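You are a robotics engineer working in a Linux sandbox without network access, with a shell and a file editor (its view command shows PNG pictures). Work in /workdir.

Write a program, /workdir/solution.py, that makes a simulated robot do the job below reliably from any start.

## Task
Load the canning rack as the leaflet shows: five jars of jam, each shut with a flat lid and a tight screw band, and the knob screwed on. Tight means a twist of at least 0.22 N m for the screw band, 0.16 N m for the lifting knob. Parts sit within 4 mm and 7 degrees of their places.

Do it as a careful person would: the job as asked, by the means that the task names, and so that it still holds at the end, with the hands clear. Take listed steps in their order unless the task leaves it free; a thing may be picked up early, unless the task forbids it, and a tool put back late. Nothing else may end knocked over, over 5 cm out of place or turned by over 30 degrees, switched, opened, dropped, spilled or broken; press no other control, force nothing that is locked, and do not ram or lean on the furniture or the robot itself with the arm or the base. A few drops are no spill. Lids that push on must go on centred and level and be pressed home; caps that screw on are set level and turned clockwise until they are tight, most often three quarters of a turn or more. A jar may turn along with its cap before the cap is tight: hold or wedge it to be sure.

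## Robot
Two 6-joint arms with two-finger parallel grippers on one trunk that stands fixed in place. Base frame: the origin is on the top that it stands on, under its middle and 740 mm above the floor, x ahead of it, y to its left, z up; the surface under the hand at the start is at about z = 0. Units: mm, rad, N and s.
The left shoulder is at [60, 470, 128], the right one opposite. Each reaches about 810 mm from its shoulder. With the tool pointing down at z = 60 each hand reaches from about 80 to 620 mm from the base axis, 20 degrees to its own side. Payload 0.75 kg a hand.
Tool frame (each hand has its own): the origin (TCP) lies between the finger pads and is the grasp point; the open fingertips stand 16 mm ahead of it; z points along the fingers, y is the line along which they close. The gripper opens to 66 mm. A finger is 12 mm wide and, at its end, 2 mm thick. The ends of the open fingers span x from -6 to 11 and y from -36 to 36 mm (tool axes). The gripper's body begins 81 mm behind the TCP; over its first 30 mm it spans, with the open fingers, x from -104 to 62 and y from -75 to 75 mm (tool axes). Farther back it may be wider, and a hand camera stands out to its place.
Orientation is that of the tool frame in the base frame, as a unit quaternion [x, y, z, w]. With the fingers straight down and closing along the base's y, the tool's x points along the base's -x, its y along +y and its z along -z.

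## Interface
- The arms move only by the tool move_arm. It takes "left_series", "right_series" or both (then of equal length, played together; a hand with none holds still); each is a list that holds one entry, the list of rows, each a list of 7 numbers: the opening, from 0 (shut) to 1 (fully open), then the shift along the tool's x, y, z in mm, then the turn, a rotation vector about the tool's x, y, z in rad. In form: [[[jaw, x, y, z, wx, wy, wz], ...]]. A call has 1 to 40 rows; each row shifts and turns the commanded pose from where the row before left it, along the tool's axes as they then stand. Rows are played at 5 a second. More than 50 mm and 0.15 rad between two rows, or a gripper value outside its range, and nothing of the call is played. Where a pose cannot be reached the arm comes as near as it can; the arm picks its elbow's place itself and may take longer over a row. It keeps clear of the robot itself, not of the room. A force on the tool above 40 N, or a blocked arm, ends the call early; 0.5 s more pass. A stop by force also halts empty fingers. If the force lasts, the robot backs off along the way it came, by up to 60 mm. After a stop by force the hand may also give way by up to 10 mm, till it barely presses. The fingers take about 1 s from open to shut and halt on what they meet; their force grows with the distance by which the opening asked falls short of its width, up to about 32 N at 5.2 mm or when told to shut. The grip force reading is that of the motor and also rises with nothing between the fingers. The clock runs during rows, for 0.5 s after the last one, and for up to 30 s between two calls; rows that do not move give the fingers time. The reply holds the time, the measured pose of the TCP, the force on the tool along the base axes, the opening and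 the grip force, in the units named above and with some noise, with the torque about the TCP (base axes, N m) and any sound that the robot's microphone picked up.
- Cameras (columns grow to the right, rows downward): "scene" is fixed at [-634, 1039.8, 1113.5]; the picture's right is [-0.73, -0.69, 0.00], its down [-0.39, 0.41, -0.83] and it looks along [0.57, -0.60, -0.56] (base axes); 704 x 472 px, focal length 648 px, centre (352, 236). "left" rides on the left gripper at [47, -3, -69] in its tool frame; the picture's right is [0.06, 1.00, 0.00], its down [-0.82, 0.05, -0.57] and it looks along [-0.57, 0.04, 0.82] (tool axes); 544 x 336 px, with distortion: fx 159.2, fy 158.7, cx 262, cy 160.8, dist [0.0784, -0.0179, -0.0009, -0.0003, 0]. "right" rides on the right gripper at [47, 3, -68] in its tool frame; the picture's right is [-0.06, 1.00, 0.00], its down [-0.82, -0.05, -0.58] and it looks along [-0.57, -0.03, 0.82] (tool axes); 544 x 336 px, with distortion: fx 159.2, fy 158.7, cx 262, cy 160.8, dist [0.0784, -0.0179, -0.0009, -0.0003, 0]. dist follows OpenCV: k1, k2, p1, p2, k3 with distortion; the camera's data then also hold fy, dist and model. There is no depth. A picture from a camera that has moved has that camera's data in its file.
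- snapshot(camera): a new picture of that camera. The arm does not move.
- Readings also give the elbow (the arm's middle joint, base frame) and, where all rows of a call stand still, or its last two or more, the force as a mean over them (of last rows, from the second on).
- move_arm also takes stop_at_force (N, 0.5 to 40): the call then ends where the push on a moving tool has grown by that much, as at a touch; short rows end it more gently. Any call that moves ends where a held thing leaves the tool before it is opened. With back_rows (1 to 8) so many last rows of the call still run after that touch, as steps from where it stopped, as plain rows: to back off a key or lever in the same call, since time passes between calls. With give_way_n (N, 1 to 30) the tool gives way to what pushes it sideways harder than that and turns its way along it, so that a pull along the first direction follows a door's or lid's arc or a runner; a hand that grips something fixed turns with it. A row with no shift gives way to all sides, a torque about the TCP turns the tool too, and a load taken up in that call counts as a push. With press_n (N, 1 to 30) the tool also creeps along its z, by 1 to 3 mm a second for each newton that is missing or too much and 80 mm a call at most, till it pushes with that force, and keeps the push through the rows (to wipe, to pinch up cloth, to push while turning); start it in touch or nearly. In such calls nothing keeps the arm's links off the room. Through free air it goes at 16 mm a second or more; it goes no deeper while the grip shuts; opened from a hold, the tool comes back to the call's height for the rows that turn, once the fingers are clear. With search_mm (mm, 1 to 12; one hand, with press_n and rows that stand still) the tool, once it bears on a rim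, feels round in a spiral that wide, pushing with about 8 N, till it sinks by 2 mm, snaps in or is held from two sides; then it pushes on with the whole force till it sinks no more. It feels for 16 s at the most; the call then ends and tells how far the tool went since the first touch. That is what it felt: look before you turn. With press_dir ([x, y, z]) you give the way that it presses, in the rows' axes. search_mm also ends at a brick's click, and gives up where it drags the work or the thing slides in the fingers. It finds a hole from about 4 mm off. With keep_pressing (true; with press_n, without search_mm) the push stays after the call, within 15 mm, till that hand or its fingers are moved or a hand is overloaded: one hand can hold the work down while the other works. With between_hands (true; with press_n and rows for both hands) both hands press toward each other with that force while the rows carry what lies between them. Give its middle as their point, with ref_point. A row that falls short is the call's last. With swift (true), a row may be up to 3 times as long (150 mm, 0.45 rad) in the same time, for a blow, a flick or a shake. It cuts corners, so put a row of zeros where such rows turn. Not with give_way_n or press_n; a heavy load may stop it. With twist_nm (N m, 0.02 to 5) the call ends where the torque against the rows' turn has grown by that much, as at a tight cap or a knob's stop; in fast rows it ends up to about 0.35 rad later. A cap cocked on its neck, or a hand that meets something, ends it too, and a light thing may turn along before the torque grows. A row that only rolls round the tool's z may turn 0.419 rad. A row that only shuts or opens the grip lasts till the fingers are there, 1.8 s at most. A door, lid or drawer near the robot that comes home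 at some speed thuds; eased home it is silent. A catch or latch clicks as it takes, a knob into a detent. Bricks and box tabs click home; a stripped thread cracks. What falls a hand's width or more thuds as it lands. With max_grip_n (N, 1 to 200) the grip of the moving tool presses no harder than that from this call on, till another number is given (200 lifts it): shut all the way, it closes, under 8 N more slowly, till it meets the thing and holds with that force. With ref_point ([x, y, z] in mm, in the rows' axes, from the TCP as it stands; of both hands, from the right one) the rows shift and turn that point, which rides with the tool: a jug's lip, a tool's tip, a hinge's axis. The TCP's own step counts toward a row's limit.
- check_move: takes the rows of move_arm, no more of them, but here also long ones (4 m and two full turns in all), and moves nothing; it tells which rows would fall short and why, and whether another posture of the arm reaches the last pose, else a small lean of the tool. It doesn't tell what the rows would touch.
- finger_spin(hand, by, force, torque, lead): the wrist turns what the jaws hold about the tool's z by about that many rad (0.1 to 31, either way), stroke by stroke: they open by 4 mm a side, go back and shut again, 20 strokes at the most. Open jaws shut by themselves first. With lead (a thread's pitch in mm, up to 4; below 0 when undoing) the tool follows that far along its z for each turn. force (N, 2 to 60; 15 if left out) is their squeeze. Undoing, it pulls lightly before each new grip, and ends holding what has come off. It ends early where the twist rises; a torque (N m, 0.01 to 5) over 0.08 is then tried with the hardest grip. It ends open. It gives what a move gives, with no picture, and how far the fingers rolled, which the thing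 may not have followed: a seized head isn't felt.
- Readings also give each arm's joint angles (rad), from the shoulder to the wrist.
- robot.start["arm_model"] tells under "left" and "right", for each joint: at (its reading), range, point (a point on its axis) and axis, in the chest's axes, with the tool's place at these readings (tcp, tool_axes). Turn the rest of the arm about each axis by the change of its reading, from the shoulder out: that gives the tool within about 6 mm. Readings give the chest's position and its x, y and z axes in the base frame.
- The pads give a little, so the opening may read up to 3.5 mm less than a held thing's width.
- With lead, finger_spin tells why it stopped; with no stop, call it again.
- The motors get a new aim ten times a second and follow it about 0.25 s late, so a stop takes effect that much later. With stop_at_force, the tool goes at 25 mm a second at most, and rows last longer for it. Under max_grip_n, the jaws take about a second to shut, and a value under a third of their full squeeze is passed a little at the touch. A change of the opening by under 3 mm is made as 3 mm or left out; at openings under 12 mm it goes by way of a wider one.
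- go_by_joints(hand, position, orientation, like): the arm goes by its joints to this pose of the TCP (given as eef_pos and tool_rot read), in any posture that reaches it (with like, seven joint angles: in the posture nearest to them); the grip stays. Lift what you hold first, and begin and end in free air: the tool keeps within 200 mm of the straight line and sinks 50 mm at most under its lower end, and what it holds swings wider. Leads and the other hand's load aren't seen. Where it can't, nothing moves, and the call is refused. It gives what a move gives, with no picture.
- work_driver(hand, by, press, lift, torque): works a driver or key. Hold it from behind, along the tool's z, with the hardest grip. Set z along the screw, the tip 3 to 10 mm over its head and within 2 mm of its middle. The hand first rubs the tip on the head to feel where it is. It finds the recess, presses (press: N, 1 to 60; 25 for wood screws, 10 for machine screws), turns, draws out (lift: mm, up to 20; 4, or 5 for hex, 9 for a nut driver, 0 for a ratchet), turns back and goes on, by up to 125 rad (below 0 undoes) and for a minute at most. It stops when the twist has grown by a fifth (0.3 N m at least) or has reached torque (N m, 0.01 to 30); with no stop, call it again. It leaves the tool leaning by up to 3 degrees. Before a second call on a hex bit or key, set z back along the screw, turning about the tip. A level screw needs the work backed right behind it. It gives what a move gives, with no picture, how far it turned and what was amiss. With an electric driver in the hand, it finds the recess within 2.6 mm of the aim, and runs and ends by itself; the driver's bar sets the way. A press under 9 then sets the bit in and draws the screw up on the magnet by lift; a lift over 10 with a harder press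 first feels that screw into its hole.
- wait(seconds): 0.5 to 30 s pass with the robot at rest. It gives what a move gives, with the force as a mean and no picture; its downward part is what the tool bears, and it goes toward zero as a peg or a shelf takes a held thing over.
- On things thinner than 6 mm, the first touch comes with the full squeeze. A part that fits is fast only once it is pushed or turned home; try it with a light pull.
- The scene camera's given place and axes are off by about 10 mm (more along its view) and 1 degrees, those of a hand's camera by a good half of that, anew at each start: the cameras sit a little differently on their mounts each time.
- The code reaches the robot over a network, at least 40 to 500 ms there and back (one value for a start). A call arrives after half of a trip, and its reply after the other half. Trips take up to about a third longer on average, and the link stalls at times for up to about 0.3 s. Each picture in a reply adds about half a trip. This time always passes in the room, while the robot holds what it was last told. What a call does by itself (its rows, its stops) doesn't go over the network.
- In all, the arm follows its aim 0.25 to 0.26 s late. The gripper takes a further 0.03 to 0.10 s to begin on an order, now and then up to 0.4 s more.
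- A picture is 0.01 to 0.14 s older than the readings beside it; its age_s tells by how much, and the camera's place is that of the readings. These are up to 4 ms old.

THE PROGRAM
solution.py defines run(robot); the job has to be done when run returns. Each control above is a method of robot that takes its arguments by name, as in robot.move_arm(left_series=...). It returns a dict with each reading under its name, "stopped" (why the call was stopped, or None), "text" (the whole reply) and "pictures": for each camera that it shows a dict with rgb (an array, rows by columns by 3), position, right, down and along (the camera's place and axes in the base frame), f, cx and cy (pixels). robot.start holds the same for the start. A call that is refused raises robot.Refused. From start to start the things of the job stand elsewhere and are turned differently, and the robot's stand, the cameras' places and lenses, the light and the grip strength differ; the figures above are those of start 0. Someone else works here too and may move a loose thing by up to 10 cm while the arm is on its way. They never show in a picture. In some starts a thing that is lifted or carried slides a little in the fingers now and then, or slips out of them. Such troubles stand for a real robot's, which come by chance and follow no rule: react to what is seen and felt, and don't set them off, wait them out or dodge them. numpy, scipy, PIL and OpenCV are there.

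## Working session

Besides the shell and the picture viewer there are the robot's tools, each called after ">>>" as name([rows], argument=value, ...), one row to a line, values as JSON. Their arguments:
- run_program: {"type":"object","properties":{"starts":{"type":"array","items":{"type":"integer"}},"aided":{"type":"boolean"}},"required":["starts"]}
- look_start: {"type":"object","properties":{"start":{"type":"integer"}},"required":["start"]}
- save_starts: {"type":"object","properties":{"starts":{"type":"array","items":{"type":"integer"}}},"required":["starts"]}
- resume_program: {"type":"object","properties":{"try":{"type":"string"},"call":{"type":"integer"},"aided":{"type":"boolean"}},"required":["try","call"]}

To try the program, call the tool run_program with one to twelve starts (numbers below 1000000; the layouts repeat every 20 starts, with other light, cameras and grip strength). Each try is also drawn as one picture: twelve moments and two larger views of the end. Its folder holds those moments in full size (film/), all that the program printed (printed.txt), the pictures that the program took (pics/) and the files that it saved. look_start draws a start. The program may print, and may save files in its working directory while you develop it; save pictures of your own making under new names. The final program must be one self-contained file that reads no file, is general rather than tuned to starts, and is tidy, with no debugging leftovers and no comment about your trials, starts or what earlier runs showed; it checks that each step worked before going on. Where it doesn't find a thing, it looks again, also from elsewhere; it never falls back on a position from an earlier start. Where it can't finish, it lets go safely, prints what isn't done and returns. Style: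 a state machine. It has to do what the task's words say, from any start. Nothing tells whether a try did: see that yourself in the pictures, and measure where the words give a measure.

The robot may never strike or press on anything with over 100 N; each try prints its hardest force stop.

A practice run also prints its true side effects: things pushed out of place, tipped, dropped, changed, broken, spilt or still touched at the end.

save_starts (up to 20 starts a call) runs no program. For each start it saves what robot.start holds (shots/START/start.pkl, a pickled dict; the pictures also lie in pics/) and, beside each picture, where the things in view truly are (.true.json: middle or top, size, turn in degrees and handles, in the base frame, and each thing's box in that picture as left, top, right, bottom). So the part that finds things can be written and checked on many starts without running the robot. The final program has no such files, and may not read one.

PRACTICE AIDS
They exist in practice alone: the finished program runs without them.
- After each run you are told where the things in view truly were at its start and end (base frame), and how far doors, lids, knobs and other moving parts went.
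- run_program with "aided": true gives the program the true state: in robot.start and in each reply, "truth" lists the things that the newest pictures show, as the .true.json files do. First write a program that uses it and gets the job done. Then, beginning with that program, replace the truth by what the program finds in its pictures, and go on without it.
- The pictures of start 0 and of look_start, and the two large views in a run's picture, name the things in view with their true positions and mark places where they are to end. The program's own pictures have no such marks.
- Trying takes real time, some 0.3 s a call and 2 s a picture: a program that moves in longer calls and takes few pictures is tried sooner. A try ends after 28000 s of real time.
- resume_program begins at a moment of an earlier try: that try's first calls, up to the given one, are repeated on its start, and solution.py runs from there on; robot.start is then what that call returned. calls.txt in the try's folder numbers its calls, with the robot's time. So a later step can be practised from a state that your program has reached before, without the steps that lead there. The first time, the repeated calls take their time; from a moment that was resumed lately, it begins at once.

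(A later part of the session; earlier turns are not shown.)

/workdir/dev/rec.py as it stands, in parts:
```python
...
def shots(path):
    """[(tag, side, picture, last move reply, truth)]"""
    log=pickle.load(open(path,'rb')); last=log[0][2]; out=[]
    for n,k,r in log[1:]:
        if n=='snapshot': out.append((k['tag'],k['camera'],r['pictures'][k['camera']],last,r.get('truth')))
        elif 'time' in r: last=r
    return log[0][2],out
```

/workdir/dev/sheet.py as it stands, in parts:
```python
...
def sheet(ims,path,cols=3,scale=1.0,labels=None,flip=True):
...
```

```bash
cd /workdir; cat dev/rec.py dev/sheet.py dev/vis0.py dev/fingerba.py dev/rack2.py; cat solution.py
```

```text
import pickle, zlib, numpy as np
class Recorder:
    """wraps the robot; logs calls; pictures are kept in the pickle"""
    def __init__(s,robot,keep_truth=True):
        s._r=robot; s.start=robot.start; s.Refused=robot.Refused; s.log=[('start',{},robot.start)]; s.tag=None; s.truth=robot.start.get('truth'); s.n=0
    def __getattr__(s,name):
        f=getattr(s._r,name)
        def g(**k):
            s.n+=1
            r=f(**k); s.log.append((name,dict(k,tag=s.tag),r))
            if r.get('truth') is not None: s.truth=r['truth']
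            return r
        return g
    def save(s,path='rec.pkl'): pickle.dump(s.log,open(path,'wb'))
def shots(path):
    """[(tag, side, picture, last move reply, truth)]"""
    log=pickle.load(open(path,'rb')); last=log[0][2]; out=[]
    for n,k,r in log[1:]:
        if n=='snapshot': out.append((k['tag'],k['camera'],r['pictures'][k['camera']],last,r.get('truth')))
        elif 'time' in r: last=r
    return log[0][2],out
import cv2, numpy as np
def sheet(ims,path,cols=3,scale=1.0,labels=None,flip=True):
    out=[]
    for i,im in enumerate(ims):
        im=np.ascontiguousarray(im[::-1,::-1] if flip else im)
        if scale!=1: im=cv2.resize(im,None,fx=scale,fy=scale,interpolation=cv2.INTER_CUBIC if scale>1 else cv2.INTER_AREA)
        if im.ndim==2: im=np.dstack([im]*3)
        im=np.ascontiguousarray(im[:,:,::-1])
        cv2.putText(im,str(labels[i] if labels else i),(5,18),0,0.55,(0,255,255),1)
        out.append(im)
    H=max(o.shape[0] for o in out); W=max(o.shape[1] for o in out)
    out=[np.pad(o,((0,H-o.shape[0]),(0,W-o.shape[1]),(0,0))) for o in out]
    while len(out)%cols: out.append(np.zeros_like(out[0]))
    cv2.imwrite(path,np.vstack([np.hstack(out[i:i+cols]) for i in range(0,len(out),cols)]))
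import numpy as np, cv2
from scipy.spatial.transform import Rotation as Rot
def rv(v): return Rot.from_rotvec(v).as_matrix()
def unit(v): return v/np.linalg.norm(v,axis=-1,keepdims=True)
def samp(im,uv):
    sh=uv.shape[:-1]; uv=np.asarray(uv,'f4').reshape(-1,sh[-1],2)
    return cv2.remap(im,uv,None,cv2.INTER_LINEAR,borderMode=cv2.BORDER_REPLICATE).reshape(sh+im.shape[2:])
def proj(P,pic):
    z=np.maximum(P[...,2],1.); x=P[...,0]/z; y=P[...,1]/z; k1,k2,p1,p2,k3=pic['dist']; r2=np.minimum(x*x+y*y,3.6); g=1+r2*(k1+r2*k2)
    return np.stack([pic['f']*(x*g+2*p1*x*y+p2*(r2+2*x*x))+pic['cx'],pic['fy']*(y*g+p1*(r2+2*y*y)+2*p2*x*y)+pic['cy']],-1)
def rays(uv,pic):
    f=np.array([pic['f'],pic['fy']]); xy=(uv-[pic['cx'],pic['cy']])/f
    for i in range(8): xy=xy+(uv-proj(np.concatenate([xy,np.ones_like(xy[...,:1])],-1),pic))/f*.9
    return np.concatenate([xy,np.ones_like(xy[...,:1])],-1)
def nominal(pic,r,h):
    Rm=Rot.from_quat(r[h+'_tool_rot']).as_matrix(); t=np.array(r[h+'_eef_pos'])
    C=Rm.T@np.array([pic['right'],pic['down'],pic['along']]).T
    return Rot.from_matrix(C).as_matrix(),Rm.T@(pic['position']-t)
import sys,pickle,cv2,numpy as np
sys.path.insert(0,'/workdir/dev')
from sheet import sheet
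from scipy.spatial.transform import Rotation as Rot
from scipy.optimize import least_squares
np.set_printoptions(precision=2,suppress=True,linewidth=200)
def proj(P,pic):
    x=P[...,0]/P[...,2]; y=P[...,1]/P[...,2]; k1,k2,p1,p2,k3=pic['dist']; r2=np.minimum(x*x+y*y,4.2); g=1+r2*(k1+r2*k2)
    return np.stack([pic['f']*(x*g+2*p1*x*y+p2*(r2+2*x*x))+pic['cx'],pic['fy']*(y*g+p1*(r2+2*y*y)+2*p2*x*y)+pic['cy']],-1)
def nominal(pic,r,h):
    Rm=Rot.from_quat(r[h+'_tool_rot']).as_matrix(); t=np.array(r[h+'_eef_pos'])
    C=Rm.T@np.array([pic['right'],pic['down'],pic['along']]).T
    return Rot.from_matrix(C).as_matrix(),Rm.T@(pic['position']-t)
def tocam(P,nom,x):
    R=nom[0]@Rot.from_rotvec(x[3:]).as_matrix(); return (P-nom[1]-nom[0]@x[:3])@R
cams=[]
for run in ('003_start0','003_start3'):
    S=pickle.load(open(f'/workdir/runs/{run}/data.pkl','rb'))['shots']
    for h in('left','right'):
        v=[s for s in S if s['tag']=='open' and s['cam']==h and s['r'][h+'_width']>10]
        cams.append(dict(name=run+h,nom=nominal(v[0]['pic'],v[0]['r'],h),pics=[(s['pic'],s['r'][h+'_width']) for s in v]))
for s in range(20):
    if s in(0,3): continue
    d=pickle.load(open(f'/workdir/shots/{s}/start.pkl','rb'))
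    for h in('left','right'): cams.append(dict(name=f'{s}{h}',nom=nominal(d['pictures'][h],d,h),pics=[(d['pictures'][h],66.)]))
man={66:[[(588,467),(577,504),(440,62),(160,354)],[(861,484),(869,521),(1045,50),(1290,406)]],50:[[(621,470),(612,506),(502,62),(240,358)],[(827,482),(832,518),(975,50),(1180,405)]],16:[[(690,476),(686,510),(612,50),(440,375)],[(756,478),(758,514),(850,30),(1010,397)]]}
c=cams[0];pic=c['pics'][0][0]
def f(x):
    M=x[6:].reshape(4,3); o=[]
    for w,v in man.items():
        for sg,pts in zip((1,-1),v):
            P=M+[0,w/2,0]; P=P*[1,sg,1]; uv=np.array([543.5,335.5])-np.array(pts)/2.6
            o.append(((proj(tocam(P,c['nom'],x[:6]),pic)-uv)*np.array([1,1,.1,.2])[:,None]).ravel())
    return np.concatenate(o+[x[:3]/6,x[3:6]/0.01,[(M[0,2]+M[1,2])/2-16,(M[0,0]+M[1,0])/2]])
r=least_squares(f,np.r_[np.zeros(6),-5,0,16,5,0,16,-20,0,-50,30,10,-30]); M=r.x[6:].reshape(4,3); print(r.x[:6],M,np.abs(r.fun).max())
# model: segments (A,top),(A,B),(B2,kink)
segs=np.array([[M[0],M[2]],[M[0],M[1]],[M[1],M[3]]])
T=[np.linspace(.08,.92,24),np.linspace(.25,.75,4),np.linspace(.08,.85,24)]
def pts(segs,w,dt=0):
    P=np.concatenate([s[0]+(t+dt)[:,None]*(s[1]-s[0]) for s,t in zip(segs,T)])+[0,w/2,0]
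    return np.concatenate([P,P*[1,-1,1]])
sgn=np.concatenate([np.full(24,-1),np.full(28,1)]); sgn=np.r_[sgn,-sgn]
def geo(segs,w,nom,x,pic):
    a=proj(tocam(pts(segs,w),nom,x),pic); b=proj(tocam(pts(segs,w,.01),nom,x),pic); t=b-a; t/=np.linalg.norm(t,axis=1)[:,None]
    return a,np.stack([-t[:,1],t[:,0]],1)*sgn[:,None]
def samp(im,uv): return cv2.remap(im,uv[...,0].astype('f4'),uv[...,1].astype('f4'),cv2.INTER_LINEAR,borderMode=cv2.BORDER_REPLICATE)
def gray(p):
    if 'g' not in p: p['g']=cv2.GaussianBlur(p['rgb'].astype('f4').mean(2),(0,0),.6)
    return p['g']
def measure(segs,w,nom,x,pic,R):
    a,n=geo(segs,w,nom,x,pic); s=np.arange(-R-1,R+1.01,.25)
    pr=samp(gray(pic),a[:,None]+s[None,:,None]*n[:,None]); g=pr[:,4:]-pr[:,:-4]; s=s[2:-2]
    k=np.clip((g/(pr[:,:-4]+10)).argmax(1),4,len(s)-5); i=np.arange(len(a))
    win=k[:,None]+np.arange(-4,5); gw=np.maximum(g[i[:,None],win],0)**3+1e-9
    d=(gw*s[win]).sum(1)/gw.sum(1); ok=(g[i,k]>6)&(a>3).all(1)&(a<[540,332]).all(1)
    return a+d[:,None]*n,n,ok
a,n=geo(segs,66,c['nom'],r.x[:6],pic); print('polarity',[(samp(gray(pic),(a+3*n)[None])-samp(gray(pic),(a-3*n)[None]))[0,i:j].mean() for i,j in((0,24),(24,28),(28,52),(52,76),(76,80),(80,104))])
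if (samp(gray(pic),(a+3*n)[None])-samp(gray(pic),(a-3*n)[None])).mean()<0: sgn=-sgn
rng=np.random.default_rng(0)
def coarse(c):
    pic,w=c['pics'][0]; g=np.log(cv2.GaussianBlur(gray(pic),(0,0),1.5)+5); best=np.zeros(6); sd=np.array([5,5,9,.008,.008,.008])
    for it,(N,k,off) in enumerate([(500,1,8),(300,.35,5),(200,.12,3),(150,.05,2)]):
        X=best+rng.normal(size=(N,6))*sd*k; X[0]=best; sc=[]
        for x in X:
            a,n=geo(segs,w,c['nom'],x,pic); sc.append(np.clip(samp(g,(a+off*n)[None])-samp(g,(a-off*n)[None]),-.3,.6).mean())
        best=X[np.argmax(sc)]
    return best
def fitcam(c,Rs):
    for R in Rs:
        c['m']=[measure(segs,w,c['nom'],c['x'],p,R) for p,w in c['pics']]
        c['x']=least_squares(lambda x:res(c,segs,x),c['x'],loss='cauchy',f_scale=.4,x_scale=[1,1,1,.01,.01,.01]).x
def res(c,segs,x):
    o=[]
    for (p,w),(m,_,ok) in zip(c['pics'],c['m']):
        a,n=geo(segs,w,c['nom'],x,p); o.append(((a-m)*n).sum(1)*ok)
    return np.concatenate(o+[x[:3]/30,x[3:]/0.05])
for c in cams: c['x']=coarse(c); fitcam(c,[8,5,3])
for it in range(5):
    def F(z):
        sg=z[:18].reshape(3,2,3)
        return np.concatenate([res(c,sg,z[18+6*i:24+6*i]) for i,c in enumerate(cams)]+[((sg-segs)*.02).ravel(),(sg[1,:,1]-sg[1,:,1].mean())*3,(sg[0,0]-sg[1,0])*20,np.array([sg[0,1,2]+52,sg[2,1,2]+36,sg[2,0,2]-sg[1,1,2],sg[2,0,0]-sg[1,1,0],sg[1,0,2]-sg[1,1,2]])*20])
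    from scipy.sparse import lil_matrix
    z=np.r_[segs.ravel(),np.concatenate([c['x'] for c in cams])]; n=len(F(z)); Sp=lil_matrix((n,len(z))); Sp[:,:18]=1; k=0
    for i,c in enumerate(cams):
        m=len(res(c,segs,c['x'])); Sp[k:k+m,18+6*i:24+6*i]=1; k+=m
    from scipy.optimize._numdiff import approx_derivative,group_columns
    gr=group_columns(Sp)
    for j in range(6):
        r0=F(z); J=approx_derivative(F,z,method='2-point',abs_step=1e-5,sparsity=(Sp,gr)).toarray(); W=1/(1+(r0/.4)**2)
        z=z-np.linalg.solve(J.T@(J*W[:,None])+1e-6*np.eye(len(z)),J.T@(W*r0))
    segs=z[:18].reshape(3,2,3)
    for i,c in enumerate(cams): c['x']=z[18+6*i:24+6*i]; fitcam(c,[4,2.5])
    print(segs.reshape(3,6))
X=np.array([c['x'] for c in cams]); X[:,3:]=np.degrees(X[:,3:]); print('mean',X.mean(0),'sd',X.std(0),'max',np.abs(X).max(0))
print([(c['name'],round(float(np.median(np.abs(res(c,segs,c['x'])))),2)) for c in cams]); print(X[:4])
pickle.dump((segs,[(c['name'],c['nom'],c['x']) for c in cams]),open('/workdir/dev/finger.pkl','wb'))

ims=[]
for i in (0,3,7,30):
    c=cams[i]; p,w=c['pics'][0]; im=cv2.resize((255*(p['rgb']/255.)**.6).astype('u1'),None,fx=8,fy=8,interpolation=cv2.INTER_CUBIC)
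    for sg in(1,-1):
        for s_ in segs:
            P=(s_[0]+np.linspace(0,1,30)[:,None]*(s_[1]-s_[0])+[0,w/2,0])*[1,sg,1]; uv=(proj(tocam(P,c['nom'],c['x']),p)+.5)*8-.5
            cv2.polylines(im,[uv.round().astype('i4')],False,(255,0,0),1)
    ims.append(im[110*8:170*8,180*8:345*8])
sheet(ims,'/workdir/v/a.png',cols=2,scale=.55)
import sys,pickle; sys.path.insert(0,'/workdir/dev')
from vis0 import *; from sheet import sheet
from kin import Kin,J6
from scipy.optimize import least_squares
from scipy.spatial import cKDTree
from scipy import ndimage as ndi
np.set_printoptions(precision=2,suppress=True,linewidth=200)
segs,cams=pickle.load(open('/workdir/dev/finger.pkl','rb')); cal={n:(nom[0]@rv(x[3:]),nom[1]+nom[0]@x[:3]) for n,nom,x in cams}
STEP=12.3; ZP=4.
HO=np.array([[STEP*(k+4/3)*np.cos(2*np.pi*i/n),STEP*(k+4/3)*np.sin(2*np.pi*i/n),ZP] for k,n in enumerate([8,14,20,27,33,39,46]) for i in range(n)]); tree=cKDTree(HO[:,:2])
def blobs(pic,R,t):
    g=np.arange(-115,115,.5); X,Y=np.meshgrid(g,g,indexing='ij'); P=np.stack([X,Y,0*X+ZP],-1); uv=proj((P-t)@R,pic)
    im=np.log(samp(pic['rgb'].astype('f4').mean(2),uv)+5); d=cv2.GaussianBlur(im,(0,0),6)-cv2.GaussianBlur(im,(0,0),2.5)
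    pk=np.argwhere((d==ndi.maximum_filter(d,13))&(d>.12)&(uv>3).all(-1)&(uv<[540,332]).all(-1)); pk=pk[((pk>2)&(pk<456)).all(1)]; i,j=pk.T
    dx=(d[i+1,j]-d[i-1,j])/2/(2*d[i,j]-d[i+1,j]-d[i-1,j]+1e-9); dy=(d[i,j+1]-d[i,j-1])/2/(2*d[i,j]-d[i,j+1]-d[i,j-1]+1e-9)
    return proj((np.stack([g[i]+dx/2,g[j]+dy/2,0*dx+ZP],1)-t)@R,pic)
def plane(ray,R,t):
    d=ray@R.T; return (t+d*((ZP-t[2])/d[:,2])[:,None])[:,:2]
rng=np.random.default_rng(0); out=[]
for run,cn,tr in [('004_start0','003_start0',(404,-63,-89)),('004_start3','003_start3',(371,-35,-93)),('003_start0','003_start0',(404,-63,-89)),('003_start3','003_start3',(371,-35,-93))]:
  D=pickle.load(open(f'/workdir/runs/{run}/data.pkl','rb'))
  for k,s in enumerate(D['shots']):
    if not(s['tag']=='rack' or (s['tag'] in('roll',))): continue
    h=s['cam']; r=s['r']; Rt=Rot.from_quat(r[h+'_tool_rot']).as_matrix(); C,c=cal[cn+h]; W=rv([0,0,np.radians(tr[2])]); o=np.array([tr[0],tr[1],0.])
    p=np.array(r[h+'_eef_pos']); R0=W.T@Rt@C; t0=W.T@(p+Rt@c-o); uv=blobs(s['pic'],R0,t0); ray=rays(uv,s['pic'])
    ctr=np.array([0,0,ZP])
    def pose(x): Q=rv(x[3:]); return Q@R0,ctr+Q@(t0-ctr)+x[:3]
    def cost(x,sg): return np.exp(-(tree.query(plane(ray,*pose(x)))[0]/sg)**2/2).sum()
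    def ref(x):
        for sg in(3,2,1.2,.7):
            dd,ix=tree.query(plane(ray,*pose(x))); m=dd<2*sg
            if m.sum()<10: return x
            def f(x): R,t=pose(x); return (proj((HO[ix[m]]-t)@R,s['pic'])-uv[m]).ravel()
            x=least_squares(f,x,loss='cauchy',f_scale=sg/3,x_scale=[1,1,1,.01,.01,.01],max_nfev=10).x
        return x
    X=rng.normal(size=(5000,6))*[8,8,6,.03,.03,.02]; sc=[cost(x,2) for x in X]; x=max((ref(X[i]) for i in np.argsort(sc)[-6:]),key=lambda x:cost(x,.6))
    R,t=pose(x); dd,ix=tree.query(plane(ray,R,t)); m=dd<1
    Rtrue=W@R@C.T; ptrue=W@t+o-Rtrue@c
    print(run,k,h[0],p,'n',m.sum(),'rms %.2f'%np.sqrt((dd[m]**2).mean()),'dp',ptrue-p,'drot',np.degrees(Rot.from_matrix(Rtrue@Rt.T).as_rotvec()),'q6 %.2f'%r[h+'_joint angles'][6])
    out.append((run,k,R,t,m.sum()))
pickle.dump(out,open('/workdir/dev/rackposes.pkl','wb'))
import sys; sys.path.insert(0,'/workdir/dev')
from core import *
from rec import Recorder
def run(robot):
    robot=Recorder(robot)
    try: go(robot)
    finally: robot.save()
def go(robot):
    known={}
    def note(T):
        for t in T or []:
            if not any(k[0]==t['name'] and np.linalg.norm(np.array(k[1])-t['centre'])<20 for k in known): known[(t['name'],tuple(t['centre']))]=t
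    note(robot.start['truth'])
    get=lambda n:sorted([t for t in known.values() if t['name']==n],key=lambda t:-t['tilt'])
    R=Arm(robot,'right'); L=Arm(robot,'left')
    def snap(a,tag): robot.tag=tag; note(robot.snapshot(camera=a.side)['truth'])
    def at(a,hd,ln,p,tag):
        try: a.travel(frame(hand_axes(hd,ln),p),step=45)
        except Trouble as e: print('skip',tag); return False
        snap(a,tag); return True
    at(L,0,0,[220,130,260],'survey'); L.set_jaw(30); snap(L,'half'); L.jaw=1
    at(L,0,0,[350,160,230],'survey'); at(L,0,0,[380,330,230],'survey'); at(L,0,0,[240,330,260],'survey')
    at(R,0,0,[290,-70,220],'survey'); at(R,0,0,[150,-70,260],'survey'); R.set_jaw(30); snap(R,'half'); R.jaw=1
    at(R,0,0,[180,-260,280],'survey'); at(R,0,0,[340,-290,250],'survey'); at(R,0,0,[430,-320,170],'survey')
    def close(a,t,top,ln):
        c=np.array(t['centre']); hd=heading_of(c-a.shoulder)*.5
        if at(a,hd,ln,[c[0],c[1],top+100],('look',t)):
            at(a,hd,ln,[c[0],c[1],top+45],('near',t)); a.move(raised(a.pose,55),settle=0)
    for t in get('canning jar')[:3]: close(R,t,80,0)
    for t in get('lifting knob'):
        c=np.array(t['centre']); at(R,0.3,0,[c[0]-10,c[1],170],('look',t)); at(R,0.3,0,[c[0]-10,c[1],112],('near',t)); print('knob',t)
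    for t in get('screw band')[:3]: close(L,t,25,.25)
    for t in get('flat lid')[1:3]: close(L,t,21,.25)
```

View /workdir/start0/pics/000_scene.png

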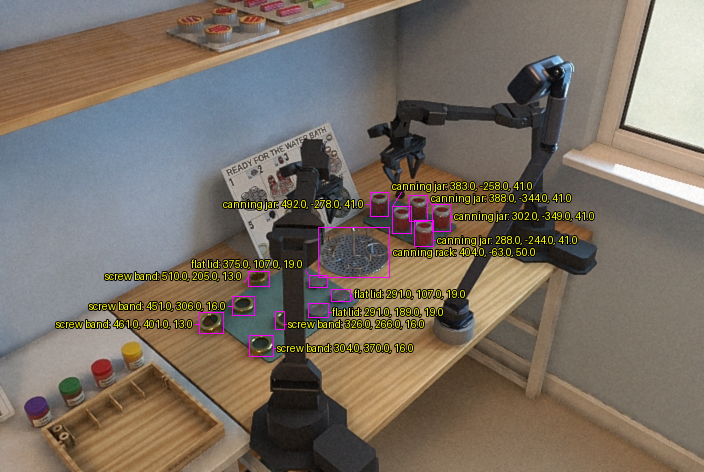

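```bash
cd /workdir; cat > /tmp/a.py <<'E'
import sys; sys.path.insert(0,'/workdir/dev')
from rec import shots; from sheet import sheet
st,S=shots('runs/006_start22/rec.pkl')
print([(s[0] if isinstance(s[0],str) else (s[0][0],s[0][1]['name']),s[1]) for s in S])
sheet([s[2]['rgb'] for s in S if s[0]=='survey'],'v/a.png',cols=3)
sheet([s[2]['rgb'] for s in S if not isinstance(s[0],str)][:15],'v/b.png',cols=3)
print({k:v for k,v in S[0][2].items() if k!='rgb'})
E
python3 /tmp/a.py
```

```text
[('survey', 'left'), ('half', 'left'), ('survey', 'left'), ('survey', 'left'), ('survey', 'left'), ('survey', 'right'), ('survey', 'right'), ('half', 'right'), ('survey', 'right'), ('survey', 'right'), ('survey', 'right'), (('look', 'canning jar'), 'right'), (('near', 'canning jar'), 'right'), (('look', 'canning jar'), 'right'), (('near', 'canning jar'), 'right'), (('look', 'canning jar'), 'right'), (('near', 'canning jar'), 'right'), (('look', 'screw band'), 'left'), (('near', 'screw band'), 'left'), (('look', 'screw band'), 'left'), (('near', 'screw band'), 'left'), (('look', 'screw band'), 'left'), (('near', 'screw band'), 'left'), (('look', 'flat lid'), 'left'), (('near', 'flat lid'), 'left'), (('look', 'flat lid'), 'left'), (('near', 'flat lid'), 'left')]
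{'position': array([171.8, 125.4, 326. ]), 'right': array([-0.0602,  0.9981,  0.0054]), 'down': array([0.8199, 0.0464, 0.5706]), 'along': array([ 0.5694,  0.0388, -0.8212]), 'f': 159.2, 'cx': 262.0, 'cy': 160.8, 'fy': 158.7, 'dist': array([ 0.0784, -0.0179, -0.0009, -0.0003,  0.    ]), 'model': 'radial', 'age_s': 0.022}
```

View /workdir/v/a.png

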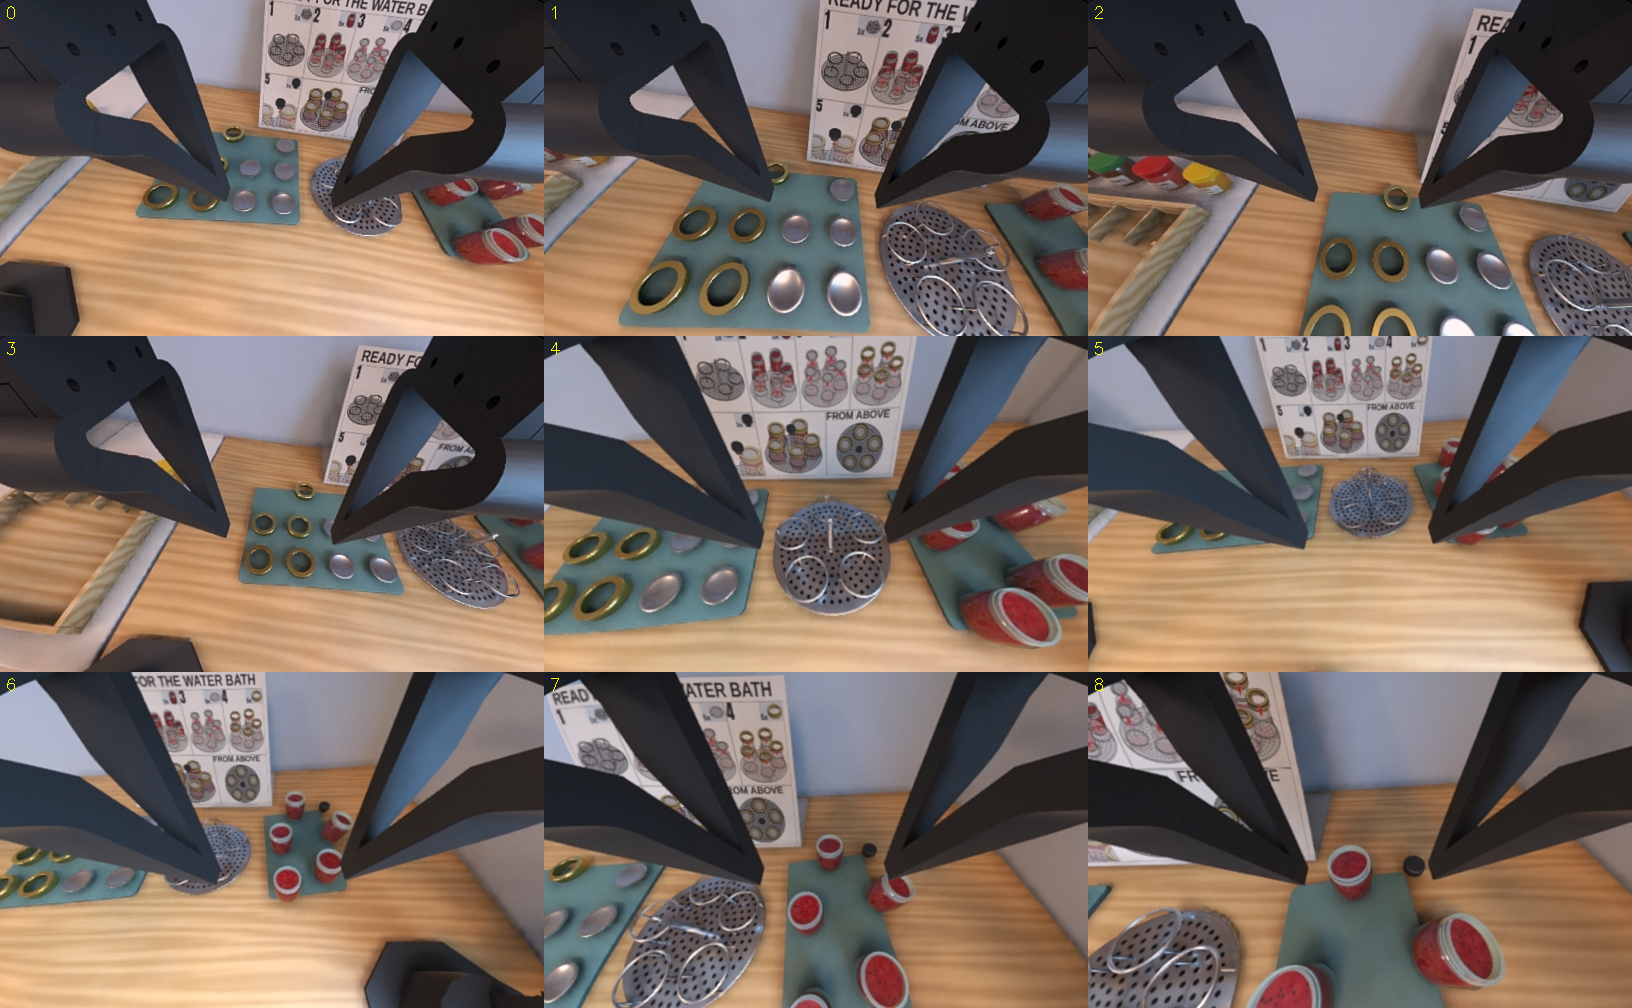

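View /workdir/v/b.png

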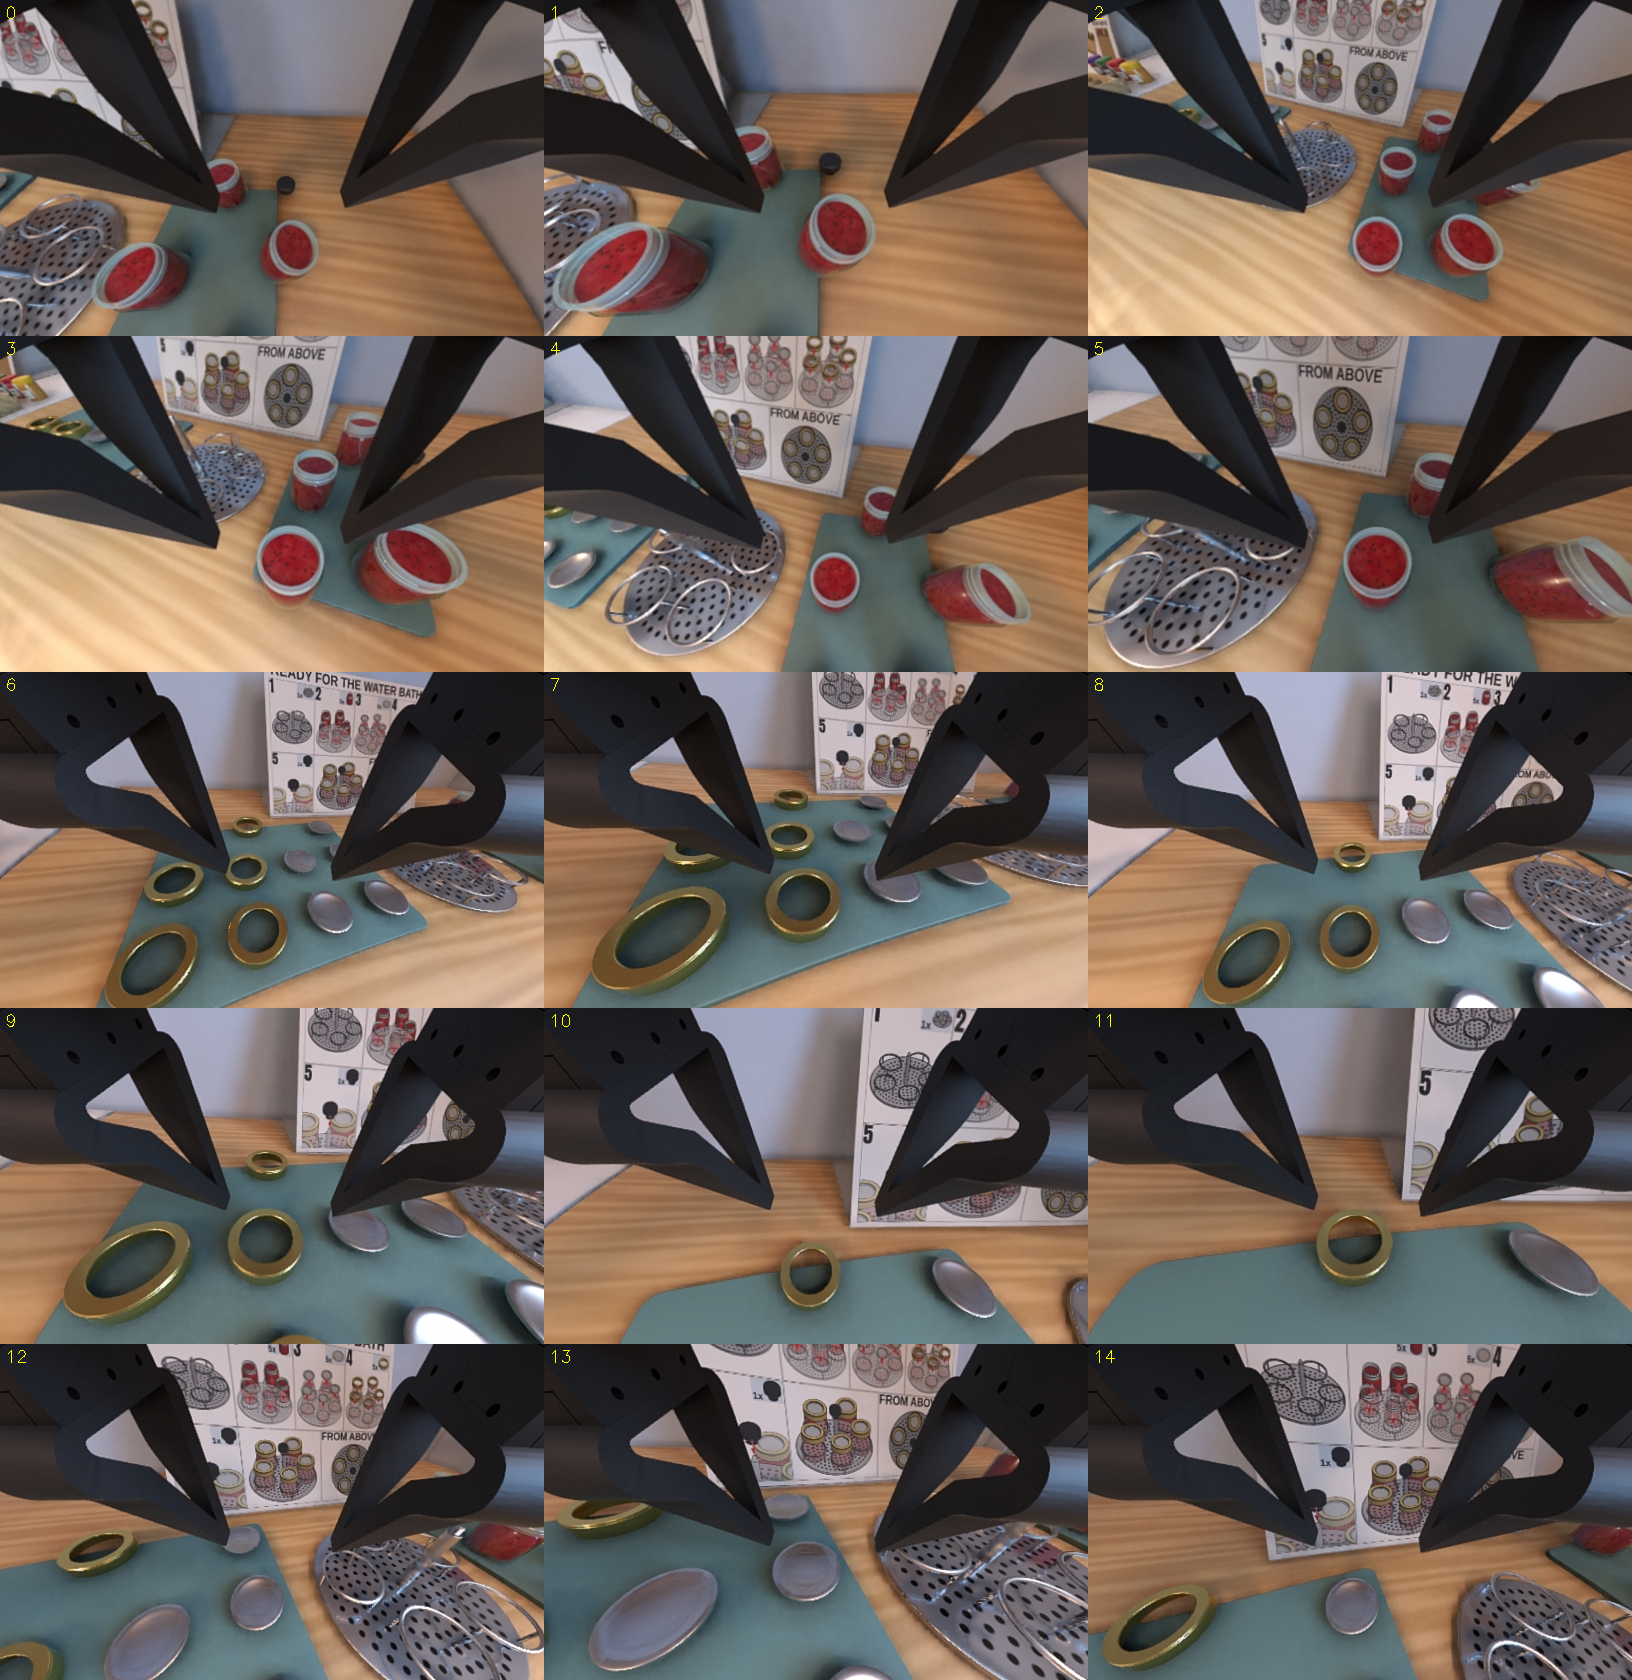

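```bash
cd /workdir; cat > /tmp/a.py <<'E'
import sys,glob; sys.path.insert(0,'/workdir/dev')
from rec import shots; from sheet import sheet
ims=[];lab=[]
for f in sorted(glob.glob('runs/00[67]_*/rec.pkl')):
    st,S=shots(f); v=[s for s in S if s[0]=='survey' and s[1]=='right']
    ims.append(v[3][2]['rgb'][:230,100:430]); lab.append(f[14:16])
sheet(ims,'v/a.png',cols=5,labels=lab)
E
python3 /tmp/a.py
```

```text
(no output)
```

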